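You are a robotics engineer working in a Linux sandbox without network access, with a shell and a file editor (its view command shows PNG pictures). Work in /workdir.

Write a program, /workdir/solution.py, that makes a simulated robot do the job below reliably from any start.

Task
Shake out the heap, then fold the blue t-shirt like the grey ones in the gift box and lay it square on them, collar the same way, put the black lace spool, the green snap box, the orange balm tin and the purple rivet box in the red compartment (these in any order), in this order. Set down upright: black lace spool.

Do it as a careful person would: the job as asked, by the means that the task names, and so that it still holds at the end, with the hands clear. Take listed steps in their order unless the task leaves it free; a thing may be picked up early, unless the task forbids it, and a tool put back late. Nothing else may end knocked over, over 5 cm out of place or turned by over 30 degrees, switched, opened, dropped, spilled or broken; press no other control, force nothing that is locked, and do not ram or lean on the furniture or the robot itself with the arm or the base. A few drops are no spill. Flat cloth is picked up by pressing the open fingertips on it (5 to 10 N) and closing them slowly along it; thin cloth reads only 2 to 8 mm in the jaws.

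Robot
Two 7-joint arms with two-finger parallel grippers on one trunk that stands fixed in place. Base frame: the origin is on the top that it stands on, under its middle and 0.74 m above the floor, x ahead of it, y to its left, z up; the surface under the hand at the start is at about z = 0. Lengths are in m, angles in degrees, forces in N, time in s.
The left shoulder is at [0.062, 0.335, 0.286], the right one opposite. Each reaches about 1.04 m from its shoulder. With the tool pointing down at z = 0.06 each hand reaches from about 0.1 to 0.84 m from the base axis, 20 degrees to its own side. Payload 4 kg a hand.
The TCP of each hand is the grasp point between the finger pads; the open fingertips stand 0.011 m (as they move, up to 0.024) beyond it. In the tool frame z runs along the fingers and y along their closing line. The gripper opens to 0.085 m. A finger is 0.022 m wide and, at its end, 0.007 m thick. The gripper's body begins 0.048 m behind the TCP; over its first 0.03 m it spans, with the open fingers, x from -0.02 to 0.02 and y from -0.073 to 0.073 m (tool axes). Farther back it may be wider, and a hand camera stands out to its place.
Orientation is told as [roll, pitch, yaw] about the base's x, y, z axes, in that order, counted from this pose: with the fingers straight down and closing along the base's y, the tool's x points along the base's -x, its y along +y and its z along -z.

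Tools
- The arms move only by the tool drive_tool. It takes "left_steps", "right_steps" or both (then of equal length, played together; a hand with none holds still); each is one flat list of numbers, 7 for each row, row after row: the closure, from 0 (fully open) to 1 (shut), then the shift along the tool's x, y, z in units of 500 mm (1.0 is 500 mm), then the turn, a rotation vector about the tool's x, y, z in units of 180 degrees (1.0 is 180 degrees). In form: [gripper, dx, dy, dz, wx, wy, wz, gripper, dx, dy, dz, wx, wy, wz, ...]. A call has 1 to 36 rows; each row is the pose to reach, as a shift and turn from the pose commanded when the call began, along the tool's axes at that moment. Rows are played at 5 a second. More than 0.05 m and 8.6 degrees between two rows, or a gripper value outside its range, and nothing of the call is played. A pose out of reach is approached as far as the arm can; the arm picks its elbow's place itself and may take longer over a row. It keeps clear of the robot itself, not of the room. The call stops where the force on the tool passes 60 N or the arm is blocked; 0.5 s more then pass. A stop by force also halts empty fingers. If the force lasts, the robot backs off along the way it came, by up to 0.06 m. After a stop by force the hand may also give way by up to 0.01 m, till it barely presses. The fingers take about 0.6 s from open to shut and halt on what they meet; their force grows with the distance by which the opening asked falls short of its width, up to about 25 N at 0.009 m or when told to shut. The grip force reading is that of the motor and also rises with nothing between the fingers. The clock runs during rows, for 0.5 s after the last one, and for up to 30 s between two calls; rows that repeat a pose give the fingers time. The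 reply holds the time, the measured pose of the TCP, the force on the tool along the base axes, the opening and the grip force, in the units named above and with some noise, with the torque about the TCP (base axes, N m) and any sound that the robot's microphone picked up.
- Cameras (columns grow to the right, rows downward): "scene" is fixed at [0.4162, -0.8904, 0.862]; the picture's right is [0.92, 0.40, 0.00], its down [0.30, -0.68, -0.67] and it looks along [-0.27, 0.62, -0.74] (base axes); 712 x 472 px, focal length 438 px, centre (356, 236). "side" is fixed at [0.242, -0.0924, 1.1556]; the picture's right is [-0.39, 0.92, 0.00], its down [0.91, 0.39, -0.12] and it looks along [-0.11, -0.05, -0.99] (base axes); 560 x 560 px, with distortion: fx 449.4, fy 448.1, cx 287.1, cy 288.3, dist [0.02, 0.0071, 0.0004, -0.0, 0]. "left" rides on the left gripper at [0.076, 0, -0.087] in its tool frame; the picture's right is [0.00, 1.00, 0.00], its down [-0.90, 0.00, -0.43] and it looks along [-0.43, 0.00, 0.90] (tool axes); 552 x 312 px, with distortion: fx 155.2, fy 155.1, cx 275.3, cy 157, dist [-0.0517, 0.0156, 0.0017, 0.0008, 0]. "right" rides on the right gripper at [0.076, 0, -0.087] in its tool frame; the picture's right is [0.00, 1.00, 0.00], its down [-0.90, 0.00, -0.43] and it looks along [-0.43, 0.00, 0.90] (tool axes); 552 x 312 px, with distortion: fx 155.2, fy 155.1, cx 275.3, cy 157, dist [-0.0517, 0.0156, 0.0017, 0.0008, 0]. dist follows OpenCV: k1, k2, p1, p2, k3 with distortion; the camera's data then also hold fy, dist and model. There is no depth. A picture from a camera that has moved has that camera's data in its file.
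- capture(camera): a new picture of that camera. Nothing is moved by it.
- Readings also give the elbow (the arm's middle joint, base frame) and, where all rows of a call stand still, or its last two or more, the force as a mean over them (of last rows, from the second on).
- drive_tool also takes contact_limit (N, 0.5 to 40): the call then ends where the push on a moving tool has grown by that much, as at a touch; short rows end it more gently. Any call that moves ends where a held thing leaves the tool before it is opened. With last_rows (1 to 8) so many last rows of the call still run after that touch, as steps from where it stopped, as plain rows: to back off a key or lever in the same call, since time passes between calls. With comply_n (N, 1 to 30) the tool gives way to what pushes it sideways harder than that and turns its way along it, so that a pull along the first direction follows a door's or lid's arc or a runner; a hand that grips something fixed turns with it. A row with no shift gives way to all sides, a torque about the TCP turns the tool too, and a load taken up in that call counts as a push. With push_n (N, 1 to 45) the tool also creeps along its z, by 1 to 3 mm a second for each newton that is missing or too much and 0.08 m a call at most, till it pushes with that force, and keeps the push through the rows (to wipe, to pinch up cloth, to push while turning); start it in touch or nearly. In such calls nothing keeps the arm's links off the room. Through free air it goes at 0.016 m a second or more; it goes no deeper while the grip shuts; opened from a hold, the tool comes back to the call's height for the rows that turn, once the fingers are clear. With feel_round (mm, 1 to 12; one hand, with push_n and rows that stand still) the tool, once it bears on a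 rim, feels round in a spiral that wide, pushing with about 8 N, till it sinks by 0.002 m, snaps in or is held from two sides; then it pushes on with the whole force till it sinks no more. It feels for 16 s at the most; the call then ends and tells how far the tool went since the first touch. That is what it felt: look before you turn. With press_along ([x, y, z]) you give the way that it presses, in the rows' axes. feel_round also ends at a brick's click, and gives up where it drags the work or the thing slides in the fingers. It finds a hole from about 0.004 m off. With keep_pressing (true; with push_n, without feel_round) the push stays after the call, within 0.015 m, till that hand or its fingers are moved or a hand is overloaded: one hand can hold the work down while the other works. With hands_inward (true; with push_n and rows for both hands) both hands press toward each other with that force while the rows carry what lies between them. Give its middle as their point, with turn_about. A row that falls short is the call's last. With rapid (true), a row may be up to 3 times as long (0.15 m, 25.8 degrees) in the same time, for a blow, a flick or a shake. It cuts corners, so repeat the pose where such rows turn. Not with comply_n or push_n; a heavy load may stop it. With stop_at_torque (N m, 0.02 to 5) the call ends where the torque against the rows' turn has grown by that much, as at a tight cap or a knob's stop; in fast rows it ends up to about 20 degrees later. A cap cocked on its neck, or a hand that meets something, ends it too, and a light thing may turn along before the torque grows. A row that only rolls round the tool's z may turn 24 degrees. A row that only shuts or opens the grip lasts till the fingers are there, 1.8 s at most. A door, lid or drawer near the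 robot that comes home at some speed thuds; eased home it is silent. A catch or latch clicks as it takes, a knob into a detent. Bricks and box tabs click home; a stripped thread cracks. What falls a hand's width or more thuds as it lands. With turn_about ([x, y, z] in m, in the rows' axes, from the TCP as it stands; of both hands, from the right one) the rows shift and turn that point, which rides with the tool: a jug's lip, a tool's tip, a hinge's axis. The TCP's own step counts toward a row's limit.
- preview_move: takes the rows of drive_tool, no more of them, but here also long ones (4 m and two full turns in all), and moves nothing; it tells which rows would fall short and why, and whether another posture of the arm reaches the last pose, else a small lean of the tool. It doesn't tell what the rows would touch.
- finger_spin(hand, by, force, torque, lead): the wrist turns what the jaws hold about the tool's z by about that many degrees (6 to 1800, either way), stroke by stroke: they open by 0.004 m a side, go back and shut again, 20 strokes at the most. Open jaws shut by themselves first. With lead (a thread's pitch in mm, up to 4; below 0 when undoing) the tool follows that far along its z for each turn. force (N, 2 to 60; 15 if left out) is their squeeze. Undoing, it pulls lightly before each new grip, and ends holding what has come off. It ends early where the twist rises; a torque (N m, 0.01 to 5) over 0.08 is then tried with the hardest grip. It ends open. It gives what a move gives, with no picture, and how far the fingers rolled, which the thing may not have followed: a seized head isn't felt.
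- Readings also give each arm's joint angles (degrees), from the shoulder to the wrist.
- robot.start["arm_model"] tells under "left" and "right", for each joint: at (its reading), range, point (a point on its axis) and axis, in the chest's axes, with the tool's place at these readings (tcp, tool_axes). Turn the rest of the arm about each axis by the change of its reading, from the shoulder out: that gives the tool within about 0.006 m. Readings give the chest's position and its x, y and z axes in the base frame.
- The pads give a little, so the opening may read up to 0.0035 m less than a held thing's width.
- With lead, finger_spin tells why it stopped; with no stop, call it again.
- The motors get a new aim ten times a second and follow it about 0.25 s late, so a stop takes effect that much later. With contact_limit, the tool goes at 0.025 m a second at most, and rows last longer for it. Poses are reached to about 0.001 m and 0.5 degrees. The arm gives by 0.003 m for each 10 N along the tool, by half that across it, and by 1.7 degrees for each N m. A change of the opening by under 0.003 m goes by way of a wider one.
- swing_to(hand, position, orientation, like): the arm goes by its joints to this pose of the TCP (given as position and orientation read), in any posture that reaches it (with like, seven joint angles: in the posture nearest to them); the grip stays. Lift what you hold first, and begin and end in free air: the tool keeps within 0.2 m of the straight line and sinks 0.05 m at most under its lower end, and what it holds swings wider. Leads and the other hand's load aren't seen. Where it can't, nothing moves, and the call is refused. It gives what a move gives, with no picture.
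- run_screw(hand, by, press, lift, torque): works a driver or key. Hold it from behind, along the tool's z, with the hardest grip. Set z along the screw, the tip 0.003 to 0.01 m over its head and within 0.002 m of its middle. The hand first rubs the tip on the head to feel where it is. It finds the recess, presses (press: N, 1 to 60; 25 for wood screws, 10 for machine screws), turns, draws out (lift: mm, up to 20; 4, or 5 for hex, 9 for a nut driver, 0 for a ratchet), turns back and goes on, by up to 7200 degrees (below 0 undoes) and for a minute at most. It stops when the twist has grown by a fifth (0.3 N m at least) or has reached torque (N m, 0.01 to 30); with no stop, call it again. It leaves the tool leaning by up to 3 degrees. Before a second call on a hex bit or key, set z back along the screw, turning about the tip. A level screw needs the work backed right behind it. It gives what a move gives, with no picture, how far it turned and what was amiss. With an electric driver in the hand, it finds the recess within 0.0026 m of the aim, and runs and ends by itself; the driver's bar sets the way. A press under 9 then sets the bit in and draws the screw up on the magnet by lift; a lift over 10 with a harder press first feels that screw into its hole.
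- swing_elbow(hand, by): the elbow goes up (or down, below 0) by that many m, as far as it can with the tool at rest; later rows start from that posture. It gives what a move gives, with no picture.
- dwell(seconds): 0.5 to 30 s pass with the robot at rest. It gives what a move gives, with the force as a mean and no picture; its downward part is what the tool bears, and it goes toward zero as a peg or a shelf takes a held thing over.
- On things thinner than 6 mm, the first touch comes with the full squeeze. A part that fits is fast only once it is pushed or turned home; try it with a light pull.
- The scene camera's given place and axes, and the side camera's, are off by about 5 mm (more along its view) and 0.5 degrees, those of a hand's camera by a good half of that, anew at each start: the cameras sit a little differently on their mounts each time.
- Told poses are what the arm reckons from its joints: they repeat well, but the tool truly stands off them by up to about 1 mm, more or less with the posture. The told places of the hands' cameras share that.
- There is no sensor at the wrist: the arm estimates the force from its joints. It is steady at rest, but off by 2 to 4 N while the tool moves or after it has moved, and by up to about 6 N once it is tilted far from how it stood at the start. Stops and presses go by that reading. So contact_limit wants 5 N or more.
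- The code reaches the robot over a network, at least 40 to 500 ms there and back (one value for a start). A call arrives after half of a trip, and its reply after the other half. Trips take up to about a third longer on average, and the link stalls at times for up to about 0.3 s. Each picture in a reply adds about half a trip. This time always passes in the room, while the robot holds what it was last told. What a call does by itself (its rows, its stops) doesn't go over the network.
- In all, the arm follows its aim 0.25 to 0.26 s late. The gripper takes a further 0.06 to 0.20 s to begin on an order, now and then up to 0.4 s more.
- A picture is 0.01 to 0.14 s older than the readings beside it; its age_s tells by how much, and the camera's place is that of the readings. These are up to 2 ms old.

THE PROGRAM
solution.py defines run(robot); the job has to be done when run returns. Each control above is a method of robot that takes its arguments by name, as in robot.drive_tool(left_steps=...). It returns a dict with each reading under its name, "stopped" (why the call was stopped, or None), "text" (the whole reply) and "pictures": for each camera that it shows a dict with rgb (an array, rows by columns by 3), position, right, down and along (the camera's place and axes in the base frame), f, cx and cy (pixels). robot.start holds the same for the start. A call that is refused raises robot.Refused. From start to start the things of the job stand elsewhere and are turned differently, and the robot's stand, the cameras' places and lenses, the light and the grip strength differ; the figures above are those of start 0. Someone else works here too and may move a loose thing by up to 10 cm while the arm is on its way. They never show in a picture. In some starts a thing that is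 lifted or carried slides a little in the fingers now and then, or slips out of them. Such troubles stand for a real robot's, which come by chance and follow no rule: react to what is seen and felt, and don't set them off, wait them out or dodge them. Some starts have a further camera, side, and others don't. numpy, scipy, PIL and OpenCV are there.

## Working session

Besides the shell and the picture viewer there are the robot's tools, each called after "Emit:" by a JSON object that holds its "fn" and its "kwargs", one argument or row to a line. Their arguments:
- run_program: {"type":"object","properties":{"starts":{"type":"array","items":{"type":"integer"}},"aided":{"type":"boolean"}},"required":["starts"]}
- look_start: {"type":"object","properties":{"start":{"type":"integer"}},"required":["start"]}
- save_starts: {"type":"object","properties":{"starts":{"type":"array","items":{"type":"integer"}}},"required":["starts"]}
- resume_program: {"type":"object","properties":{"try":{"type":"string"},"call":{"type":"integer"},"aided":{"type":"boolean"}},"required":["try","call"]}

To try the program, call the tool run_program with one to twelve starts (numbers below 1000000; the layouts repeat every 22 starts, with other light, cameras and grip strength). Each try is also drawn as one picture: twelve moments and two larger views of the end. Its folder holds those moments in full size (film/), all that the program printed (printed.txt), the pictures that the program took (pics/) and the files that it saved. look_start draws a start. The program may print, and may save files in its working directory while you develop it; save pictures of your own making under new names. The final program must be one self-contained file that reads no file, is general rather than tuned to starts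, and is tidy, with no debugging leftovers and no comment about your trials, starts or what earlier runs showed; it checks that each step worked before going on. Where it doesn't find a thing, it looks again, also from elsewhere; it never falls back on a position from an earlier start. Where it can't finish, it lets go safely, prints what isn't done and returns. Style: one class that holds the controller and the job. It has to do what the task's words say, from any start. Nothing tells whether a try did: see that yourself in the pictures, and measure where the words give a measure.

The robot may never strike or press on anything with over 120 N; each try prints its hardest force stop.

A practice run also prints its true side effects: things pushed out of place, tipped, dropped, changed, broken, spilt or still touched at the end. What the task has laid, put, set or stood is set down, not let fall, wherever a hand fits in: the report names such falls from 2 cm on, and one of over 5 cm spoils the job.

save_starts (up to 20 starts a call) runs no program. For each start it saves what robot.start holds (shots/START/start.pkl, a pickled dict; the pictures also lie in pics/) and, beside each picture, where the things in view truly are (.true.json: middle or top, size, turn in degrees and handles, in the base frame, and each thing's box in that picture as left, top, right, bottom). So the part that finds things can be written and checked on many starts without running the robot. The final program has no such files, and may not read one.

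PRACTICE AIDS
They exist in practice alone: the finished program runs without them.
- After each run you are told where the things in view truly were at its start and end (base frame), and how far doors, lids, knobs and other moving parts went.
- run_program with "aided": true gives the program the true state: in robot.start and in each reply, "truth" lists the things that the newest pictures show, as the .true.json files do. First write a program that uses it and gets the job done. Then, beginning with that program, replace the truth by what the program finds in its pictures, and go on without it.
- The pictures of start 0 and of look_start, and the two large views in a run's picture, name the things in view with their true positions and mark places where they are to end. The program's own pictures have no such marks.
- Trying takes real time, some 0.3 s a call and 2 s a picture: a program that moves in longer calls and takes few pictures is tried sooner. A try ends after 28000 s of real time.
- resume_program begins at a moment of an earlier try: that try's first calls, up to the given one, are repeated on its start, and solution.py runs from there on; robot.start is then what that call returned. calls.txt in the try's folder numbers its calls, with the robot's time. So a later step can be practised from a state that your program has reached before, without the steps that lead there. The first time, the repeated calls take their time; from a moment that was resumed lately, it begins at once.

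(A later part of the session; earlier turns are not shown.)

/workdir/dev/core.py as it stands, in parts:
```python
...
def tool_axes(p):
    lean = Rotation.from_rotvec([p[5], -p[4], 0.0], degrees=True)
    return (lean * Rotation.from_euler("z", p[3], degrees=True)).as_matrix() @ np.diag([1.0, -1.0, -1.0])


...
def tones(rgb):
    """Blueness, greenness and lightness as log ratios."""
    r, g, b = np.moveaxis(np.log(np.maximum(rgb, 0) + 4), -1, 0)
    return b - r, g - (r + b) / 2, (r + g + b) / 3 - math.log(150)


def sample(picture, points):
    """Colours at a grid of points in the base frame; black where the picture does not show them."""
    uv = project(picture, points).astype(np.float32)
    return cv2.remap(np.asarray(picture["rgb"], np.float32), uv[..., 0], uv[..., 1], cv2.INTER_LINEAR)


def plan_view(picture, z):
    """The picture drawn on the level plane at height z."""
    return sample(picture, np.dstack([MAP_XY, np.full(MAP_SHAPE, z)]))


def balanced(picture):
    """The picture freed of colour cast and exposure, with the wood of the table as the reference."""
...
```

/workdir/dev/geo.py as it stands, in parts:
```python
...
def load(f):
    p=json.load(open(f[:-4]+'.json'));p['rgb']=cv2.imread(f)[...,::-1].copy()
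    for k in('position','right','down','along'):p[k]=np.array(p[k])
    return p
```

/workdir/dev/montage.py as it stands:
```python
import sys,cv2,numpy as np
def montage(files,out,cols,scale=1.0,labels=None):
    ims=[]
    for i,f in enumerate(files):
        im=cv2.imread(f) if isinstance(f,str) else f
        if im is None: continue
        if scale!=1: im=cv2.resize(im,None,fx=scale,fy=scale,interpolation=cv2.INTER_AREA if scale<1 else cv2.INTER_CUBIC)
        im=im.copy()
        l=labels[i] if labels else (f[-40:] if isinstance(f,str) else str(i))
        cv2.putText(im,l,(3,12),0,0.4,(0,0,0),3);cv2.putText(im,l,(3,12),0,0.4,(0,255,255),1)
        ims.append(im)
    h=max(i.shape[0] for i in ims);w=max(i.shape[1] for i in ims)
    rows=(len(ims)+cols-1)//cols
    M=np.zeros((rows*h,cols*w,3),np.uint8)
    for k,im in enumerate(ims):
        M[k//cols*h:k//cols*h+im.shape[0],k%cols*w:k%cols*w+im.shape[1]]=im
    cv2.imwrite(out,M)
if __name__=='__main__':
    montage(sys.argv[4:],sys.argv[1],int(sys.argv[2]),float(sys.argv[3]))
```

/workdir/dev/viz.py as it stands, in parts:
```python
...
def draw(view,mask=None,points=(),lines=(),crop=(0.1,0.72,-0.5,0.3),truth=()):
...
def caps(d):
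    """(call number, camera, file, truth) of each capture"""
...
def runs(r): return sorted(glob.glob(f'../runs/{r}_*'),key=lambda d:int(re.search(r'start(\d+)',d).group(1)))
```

View /workdir/dev/m1.png

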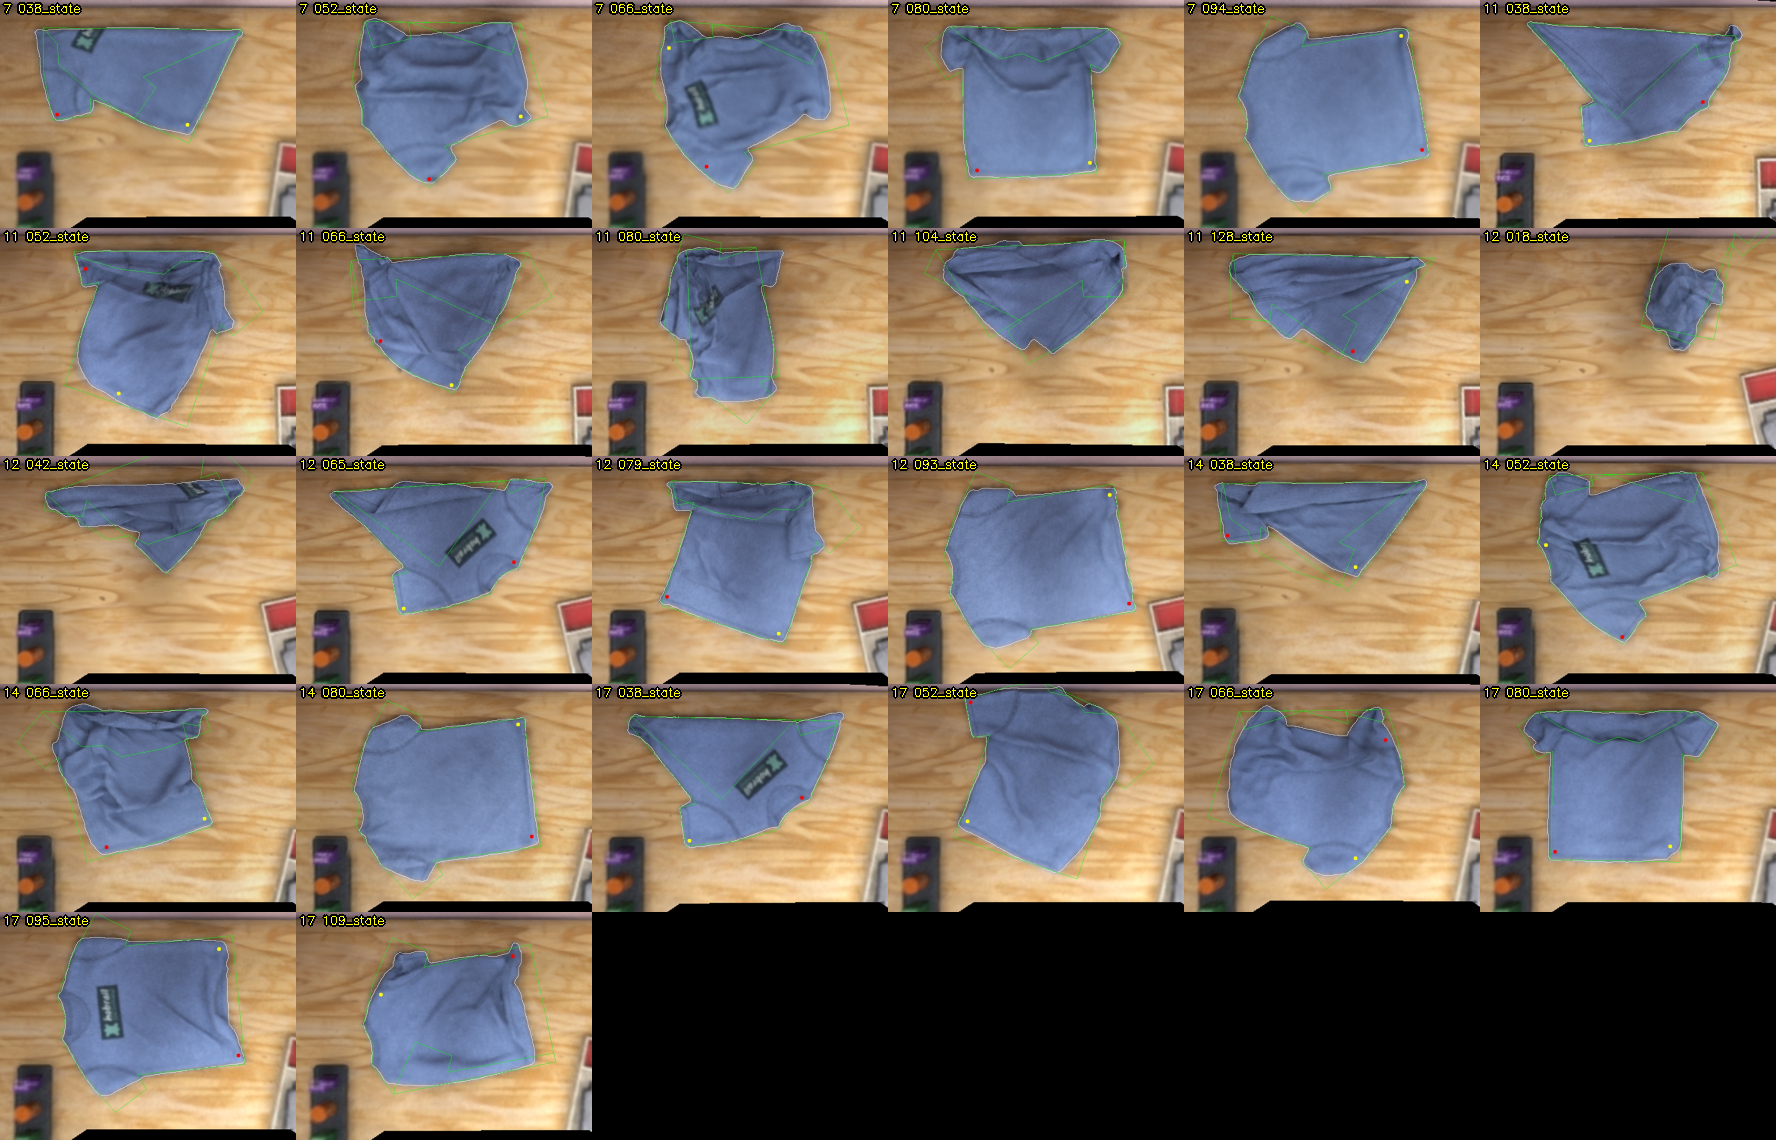

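```bash
cd /workdir/dev && cat > stops.py <<'E'
import sys,re,numpy as np
sys.path.insert(0,'/workdir');import solution as S
from viz import runs
for d in runs(sys.argv[1]):
    for l in open(d+'/log.txt'):
        if 'STOP' in l and 'as much as was asked' not in l:
            h=re.search(r'\((\w+) hand\)',l);h=h.group(1)[0] if h else re.search(r'\| (\w) ',l).group(1)
            m=re.search(r'\| %s \[(.*?)\] \[(.*?)\]'%h,l);p=np.array((m.group(1)+' '+m.group(2)).split(),float)
            R=S.tool_axes(p);w=p[:3]-0.31*R[:,2]
            if len(sys.argv)>2 and p[2]>0.5: print(w.round(3).tolist(),end=' ');continue
            print('\n',d.split('_')[-1],l.split()[0],h,p.round(3).tolist(),'wrist',w.round(2),'cam',(p[:3]+R@[0.1,0,-0.09]).round(2),'body %.3f'%(p[0]-0.05*R[0,2]+0.06*abs(R[0,1])),l.split('STOP')[1][12:90],end='')
E
python3 stops.py 006 x | cut -c1-700; python3 - <<'E'
import sys;sys.path.insert(0,'/workdir/dev')
from viz import *
cs=caps('../runs/006_start1');print([(c[0],c[1]) for c in cs][:10])
H=[c[2] for c in cs]
montage([H[0],H[1],'../shots/1/pics/000_scene.png','../shots/5/pics/000_scene.png','../shots/3/pics/000_scene.png','../shots/7/pics/000_scene.png'],'m1.png',3,1.0)
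E
```

```text
[0.399, 0.098, 0.847] [0.398, 0.11, 0.847] [0.399, 0.108, 0.847] [0.397, 0.115, 0.847] [0.405, 0.091, 0.847] [0.4, 0.093, 0.847] [0.398, 0.099, 0.847] 
 start1 #40 l [0.633, 0.11, 0.058, -51.0, 3.0, -4.0] wrist [0.62 0.13 0.37] cam [0.69 0.04 0.16] body 0.677 row 10 (left hand): the force on the tool passed its limit at 60 N (the readin[0.404, -0.207, 0.847] [0.403, -0.212, 0.847] [0.375, 0.115, 0.847] [0.362, -0.253, 0.848] [0.36, 0.109, 0.848] [0.328, -0.253, 0.871] [0.365, 0.116, 0.848] [0.449, -0.203, 0.848] [0.451, -0.204, 0.848] [0.383, -0.257, 0.846] [0.381, -0.262, 0.847] 
 start3 #119 r [0.361, -0.173, 0.286, 88.0, 4.0, 7.0] wrist [ 0.34 -0.21  0.59] cam [ 0.36 -0.08  0.39] body 0.418 row 7 (right hand): the force on the tool passed its limit at 60 N (the readin[0.436, -0.19, 0.848] [0.435, -0.197, 0.848] 
 start5 #102 l [0.65, -0.014, 0.102, -59.0, 10.0, -12.0] wrist [0.6  0.05 0.4 ] cam [ 0.68 -0.08  0.22] body 0.693 row 15 (left hand): the force on the tool passed its limit at 60 N (the readin[0.43, -0.216, 0.847] [0.427, -0.221, 0.847] 
 start5 #139 l [0.645, -0.254, 0.142, -69.0, 8.0, -31.0] wrist [ 0.6  -0.1   0.41] cam [ 0.66 -0.29  0.27] body 0.694 row 12 (left hand): the force on the tool passed its limit at 60 N (the readin[0.367, 0.125, 0.848] [0.367, 0.134, 0.848] [0.398, -0.236, 0.847] [0.396, -0.244, 0.848] [0.436, -0.198, 0.848] [0.444, -0.197, 0.848] [0.378, -0.251, 0.847] [0.372, -0.255, 0.847] [0.374, 0.074, 0.846] [0.372, 0.081, 0.846] [0.338, 0.078, 0.849] [0.397, -0.207, 0.847] [0.395, -0.212, 0.847] 
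 start12 #13 r [0.513, -0.296, 0.274, -66.0, 12.0, 12.0] wrist [ 0.45 -0.36  0.57] cam [ 0.54 -0.4   0.35] body 0.555 row 17 (right hand): the held thing left the tool; the commanded pose is now t[0.394, -0.249, 0.848] [0.386, -0.255, 0.848] [0.424, -0.22, 0.847] [0.427, -0.219, 0.847] [0.384, 0.126, 0.848] [0.382, 0.138, 0.848] [0.414, 0.096, 0.847] [0.414, 0.102, 0.847] [0.433, -0.179, 0.848] [0.455, -0.181, 0.847] [0.381, -0.251, 0.848] [0.379, -0.258, 0.848] 
 start17 #53 r [0.669, 0.065, 0.056, 43.0, 26.0, 24.0] wrist [ 0.54 -0.06  0.31] cam [0.69 0.09 0.19] body 0.688 row 15 (right hand): the force on the tool passed its limit at 60 N (the readi[0.453, -0.189, 0.847] [0.434, -0.196, 0.848] [0.434, -0.196, 0.848] [0.436, -0.197, 0.847] [0.434, -0.197, 0.848] [0.376, -0.236, 0.847] 
[(4, 'left'), (5, 'right'), (14, 'left'), (24, 'left'), (33, 'scene'), (38, 'left'), (39, 'right'), (47, 'scene'), (52, 'left'), (53, 'right')]
```

View /workdir/dev/m1.png

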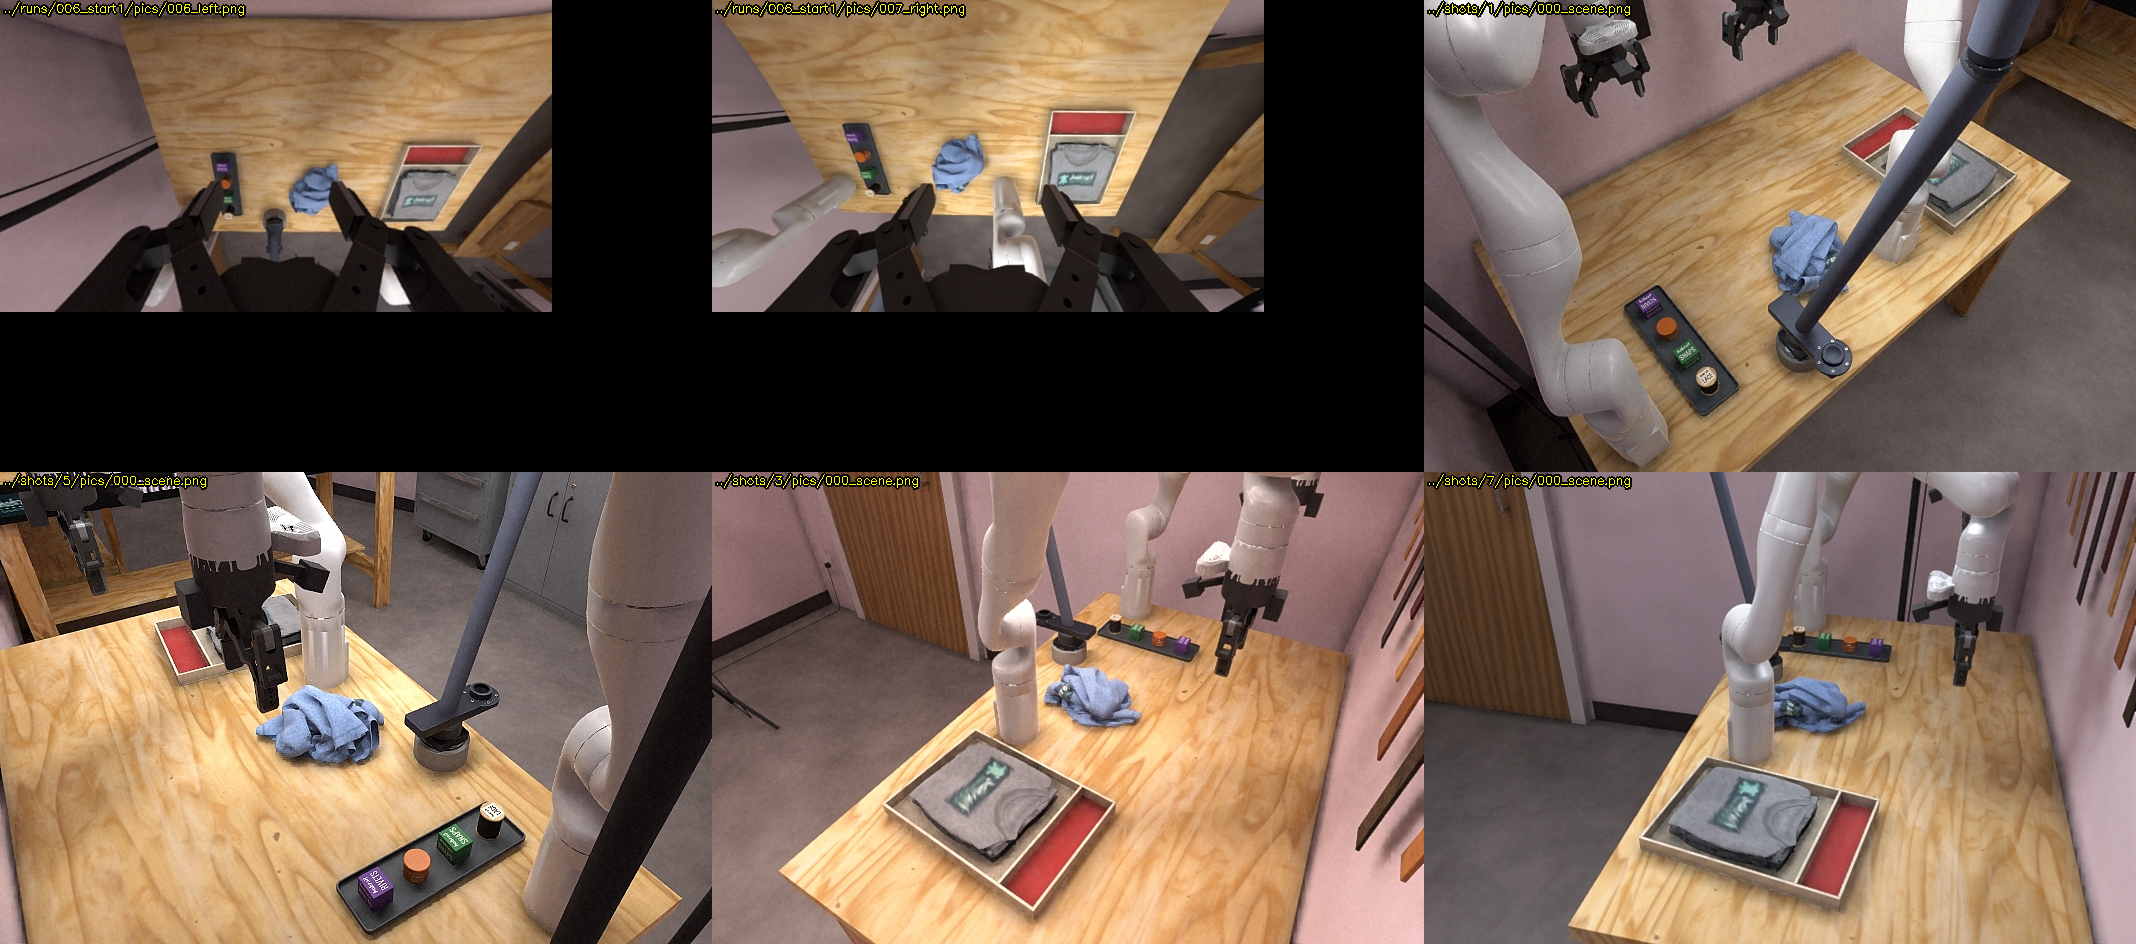

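```bash
cd /workdir/dev && cat > t4.py <<'E'
from viz import *
import pickle,json
L=[];N=[]
for d in runs('006'):
    s=int(d.split('start')[1]);cs=caps(d);p=C.balanced(load([c[2] for c in cs if c[1]=='right'][0]))
    v=C.plan_view(p,0.04)
    T={}
    for f in glob.glob(f'../shots/{s}/pics/*.true.json'):
        dd=json.load(open(f))
        for t in (dd if isinstance(dd,list) else dd.get('things',dd)): T[t['name']+str(t.get('centre',[0,0,0])[2])]=t
    g=[t for t in T.values() if 'grey' in t['name']]
    if s==5: print(g,[t for t in T.values() if 'gift box' in t['name']])
    L.append(draw(v,crop=(-0.1,0.42,-0.82,-0.36),points=[t['centre'] for t in g]));N.append(str(s))
montage(L,'m1.png',5,0.8,N)
E
python3 t4.py
```

```text
[] []
```

View /workdir/dev/m1.png

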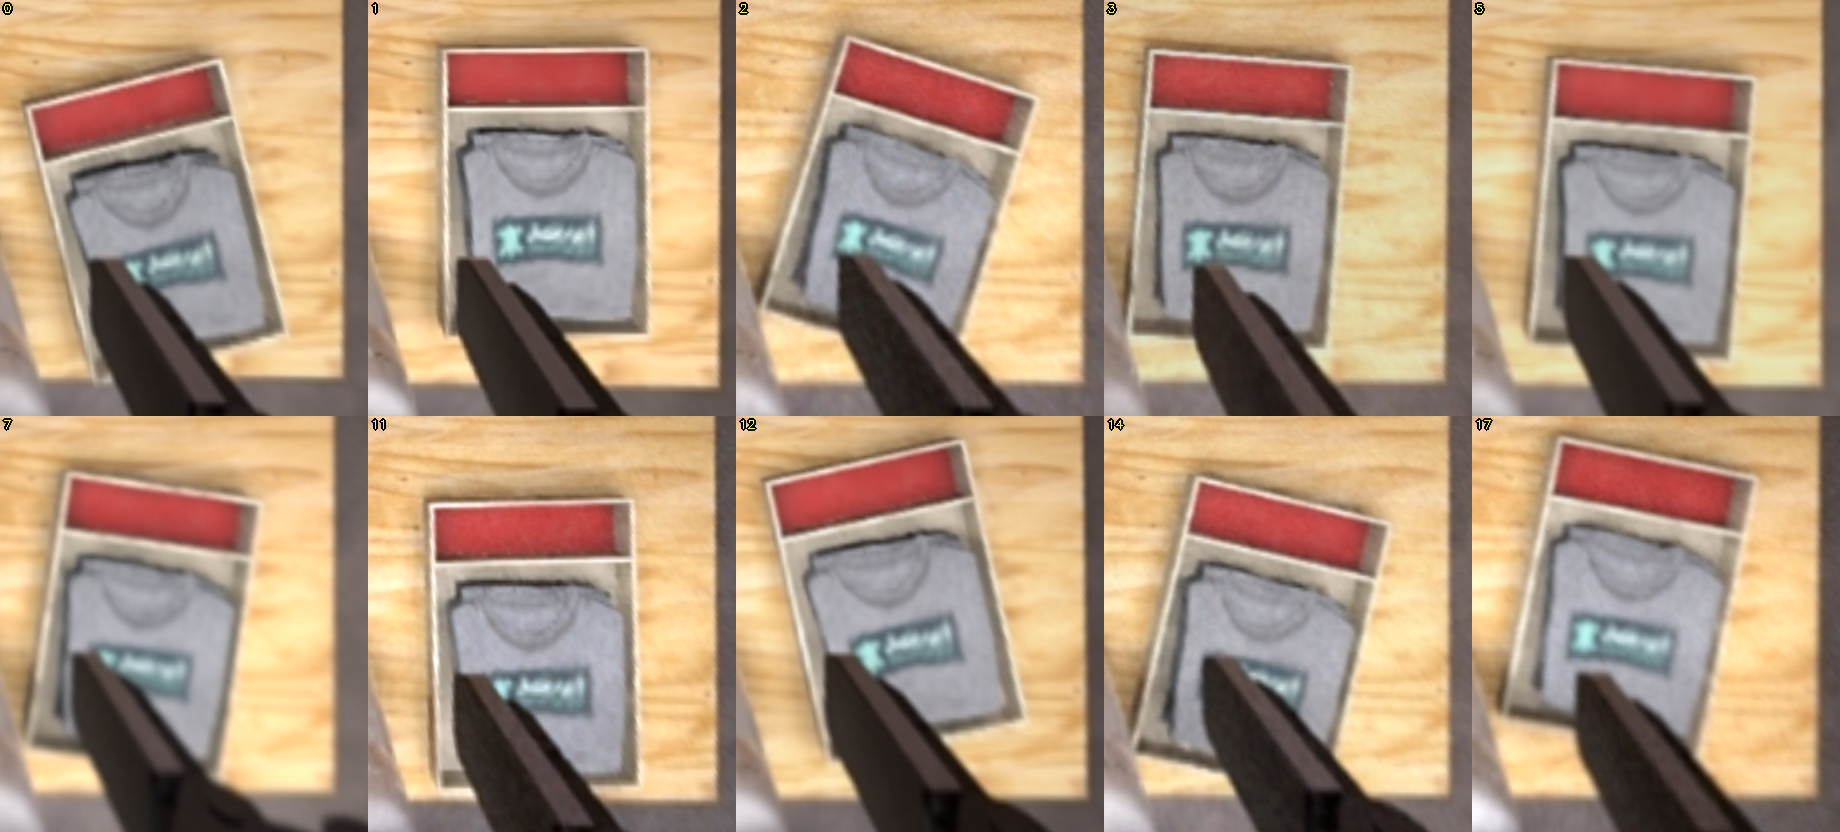

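```bash
cd /workdir/dev && python3 - <<'E'
from viz import *
L=[]
for s in (2,7,12,14):
    cs=caps(f'../runs/006_start{s}');L.append([c[2] for c in cs if c[1]=='scene'][-1])
    print(s,glob.glob(f'../shots/{s}/pics/*side.png'))
montage(L,'m1.png',2,0.8)
E
tail -n 14 ../runs/006_start14/log.txt | cut -c1-250; tail -n 3 ../runs/006_start14/calls.txt | cut -c1-100
```

```text
2 ['../shots/2/pics/000_side.png']
7 ['../shots/7/pics/000_side.png']
12 ['../shots/12/pics/000_side.png']
14 ['../shots/14/pics/000_side.png']
#73 drive t=195.0/1165  | l [0.2794 -0.0114 0.552] [-35 8 -11] F[2.0 1.3 -1.8] w0.0028 g23.4 q[42 9 -21 52 5 106 -26] | r [0.5354 -0.1488 0.5494] [-35 15 6] F[-3.0 0.5 0.4] w0.0037 g33.4 q[24 22 7 35 -4 107 -54] STOP stopped in row 8 (right hand): th
   TEXT the right wrist leant on something, up to 27 N hardest press of base, trunk or arm so far: 54 N stops so far: 6, the hardest at 60 N
#74 cap scene [[0.548, -0.152, 0.529], [0.273, -0.01, 0.525], [0.228, 0.026, 0.149], [0.548, -0.164, 0.163]] [0.399, -0.066, 0.089] 0.14 0.545
#75 drive t=197.7/1182  | l [0.25 0.1809 0.5087] [8 5 -4] F[4.1 0.6 -0.6] w0.0028 g23.2 q[26 -12 -8 79 -2 106 -43] | r [0.538 0.2217 0.5099] [8 26 30] F[-3.5 -0.1 1.1] w0.0037 g34.1 q[48 35 -2 34 2 72 -41] 
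   TEXT hardest press of base, trunk or arm so far: 54 N stops so far: 6, the hardest at 60 N
#76 drive t=202.4/1210  | l [0.3239 -0.3357 0.0329] [8 10 -24] F[2.8 2.4 0.5] w0.0028 g23.4 q[64 56 -9 76 19 22 -91] | r [0.6113 -0.2938 0.032] [8 10 1] F[-3.4 -0.1 1.6] w0.0037 g33.9 q[3 46 -2 95 2 30 3] 
   TEXT hardest press of base, trunk or arm so far: 54 N stops so far: 6, the hardest at 60 N
#77 drive t=205.1/1223  | l [0.323 -0.336 0.1133] [8 10 -24] F[2.4 1.3 -0.6] w0.0515 g0.1 q[63 50 -11 74 17 32 -88] | r [0.6116 -0.2944 0.1116] [8 10 1] F[-1.3 -1.7 0.6] w0.0515 g0.0 q[2 38 -2 92 2 41 3] 
   TEXT hardest press of base, trunk or arm so far: 54 N stops so far: 6, the hardest at 60 N
#78 drive t=208.7/1226  | l [0.4599 0.0005 0.42] [0 0 0] F[1.2 -0.2 -1.2] w0.0515 g0.0 q[31 32 -20 44 11 105 -46] | r [0.3505 -0.2699 0.421] [0 0 0] F[-1.0 -0.9 0.1] w0.0515 g0.0 q[8 -2 -4 88 0 94 -11] 
   TEXT hardest press of base, trunk or arm so far: 54 N stops so far: 6, the hardest at 60 N
#79 cap left [[0.624, -0.316, 0.002], [0.309, -0.352, 0.002], [0.211, -0.044, 0.001], [0.58, 0.018, 0.001]] [0.381, 0.103, 0.002] 0.86 0.031
#80 cap right [[0.624, -0.316, 0.002], [0.309, -0.352, 0.002], [0.211, -0.044, 0.001], [0.58, 0.018, 0.001]] [0.381, 0.103, 0.002] 0.86 0.031
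STATE 4 misfit 0.1 open 0.954 up False [0.427, -0.089, 97.454, 4.516, 1.028]
78 208.7 s drive_tool
79 208.7 s capture
80 208.9 s capture
```

View /workdir/dev/m1.png

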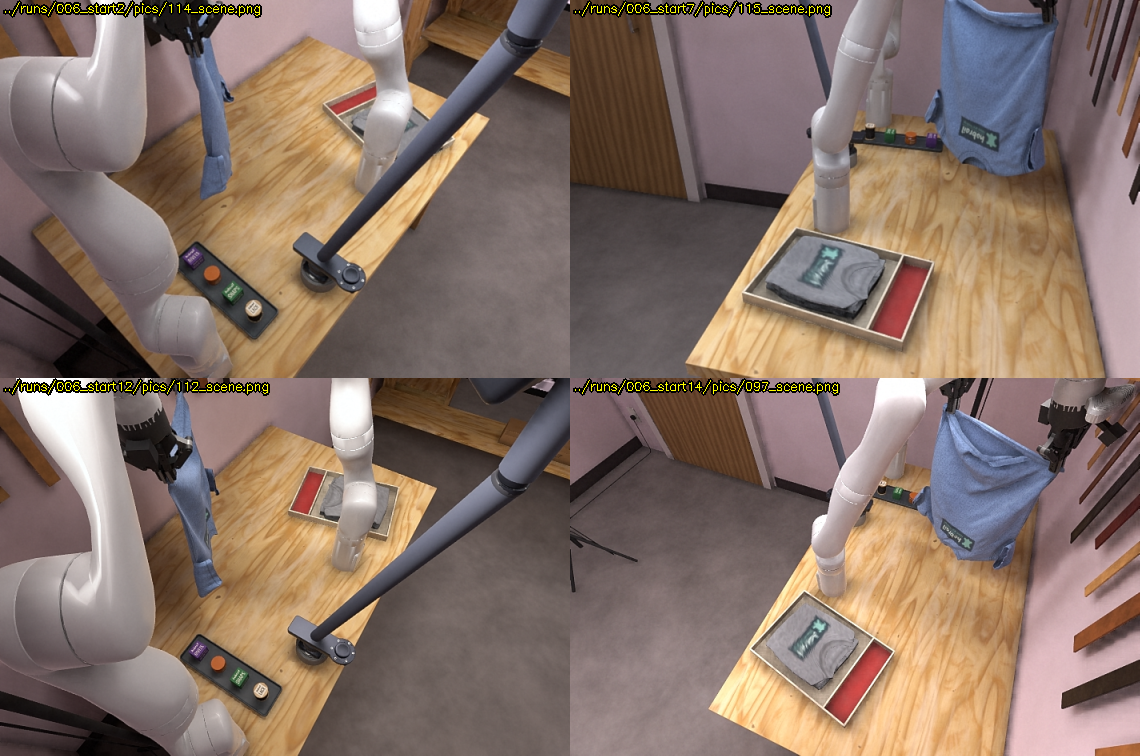

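```bash
cd /workdir/dev && cat > t5.py <<'E'
from viz import *
import pickle
R=[]
for s in range(40):
    st=pickle.load(open(f'../shots/{s}/start.pkl','rb'))
    for c in ('left','right','scene'):
        p=st['pictures'][c];R.append((np.linalg.norm(np.array(p['position'])-[0.1,0.185,0.04])/p['f'],s,c,p))
R.sort(key=lambda r:r[0]);L=[];N=[]
for grp in (('scene',),('left','right')):
  k=0
  for d,s,c,p in R:
    if c not in grp: continue
    p=C.balanced(p)
    X,Y=np.meshgrid(np.arange(-0.02,0.34,0.0008),np.arange(0.26,0.11,-0.0008))
    v=C.sample(p,np.dstack([X,Y,X*0+0.045]));L.append(np.clip(v[...,::-1],0,255).astype(np.uint8));N.append(f'{s} {c} {d*1000:.1f}')
    print(s,c,[np.round([np.median(t) for t in C.tones(C.sample(p,np.array([x,0.185,z])+np.dstack([*np.mgrid[-0.012:0.013:0.002,-0.012:0.013:0.002],np.zeros((13,13))])))],2).astype(float).round(2).tolist() for x,z in ((0.055,0.054),(0.127,0.04),(0.199,0.038),(0.271,0.04))])
    k+=1
    if k==(4 if c=='scene' else 8):break
montage(L,'m1.png',4,1,N)
E
python3 t5.py
```

```text
5 scene [[-0.05, 0.01, 0.18], [0.03, 0.24, -0.16], [-0.76, -0.05, -0.06], [0.13, -0.26, -0.22]]
21 scene [[-0.12, 0.02, 0.21], [0.02, 0.26, -0.54], [-1.35, 0.06, -0.48], [0.15, -0.38, -0.37]]
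38 scene [[-0.12, 0.0, 0.33], [0.01, 0.18, -0.09], [-1.37, 0.06, -0.42], [0.14, -0.28, -0.07]]
18 scene [[-0.08, 0.01, 0.29], [0.05, 0.24, -0.23], [-1.27, 0.04, -0.41], [0.15, -0.3, -0.14]]
18 left [[0.0, 0.0, -3.62], [0.0, 0.0, -3.62], [0.0, 0.0, -3.62], [0.16, -0.3, -0.01]]
28 left [[0.0, 0.0, -3.62], [0.0, 0.0, -3.62], [0.0, 0.0, -3.62], [0.14, -0.3, -0.04]]
35 left [[0.0, 0.0, -3.62], [0.0, 0.0, -3.62], [0.0, 0.0, -3.62], [0.19, -0.34, -0.07]]
32 left [[0.0, 0.0, -3.62], [0.0, 0.0, -3.62], [0.0, 0.0, -3.62], [0.12, -0.27, 0.03]]
39 left [[0.0, 0.0, -3.62], [0.0, 0.0, -3.62], [0.0, 0.0, -3.62], [0.16, -0.32, -0.06]]
33 left [[0.0, 0.0, -3.62], [0.0, 0.0, -3.62], [0.0, 0.0, -3.62], [0.12, -0.28, 0.04]]
21 left [[0.0, 0.0, -3.62], [0.0, 0.0, -3.62], [0.0, 0.0, -3.62], [0.11, -0.27, -0.07]]
22 left [[0.0, 0.0, -3.62], [0.0, 0.0, -3.62], [0.0, 0.0, -3.62], [0.16, -0.33, -0.01]]
```

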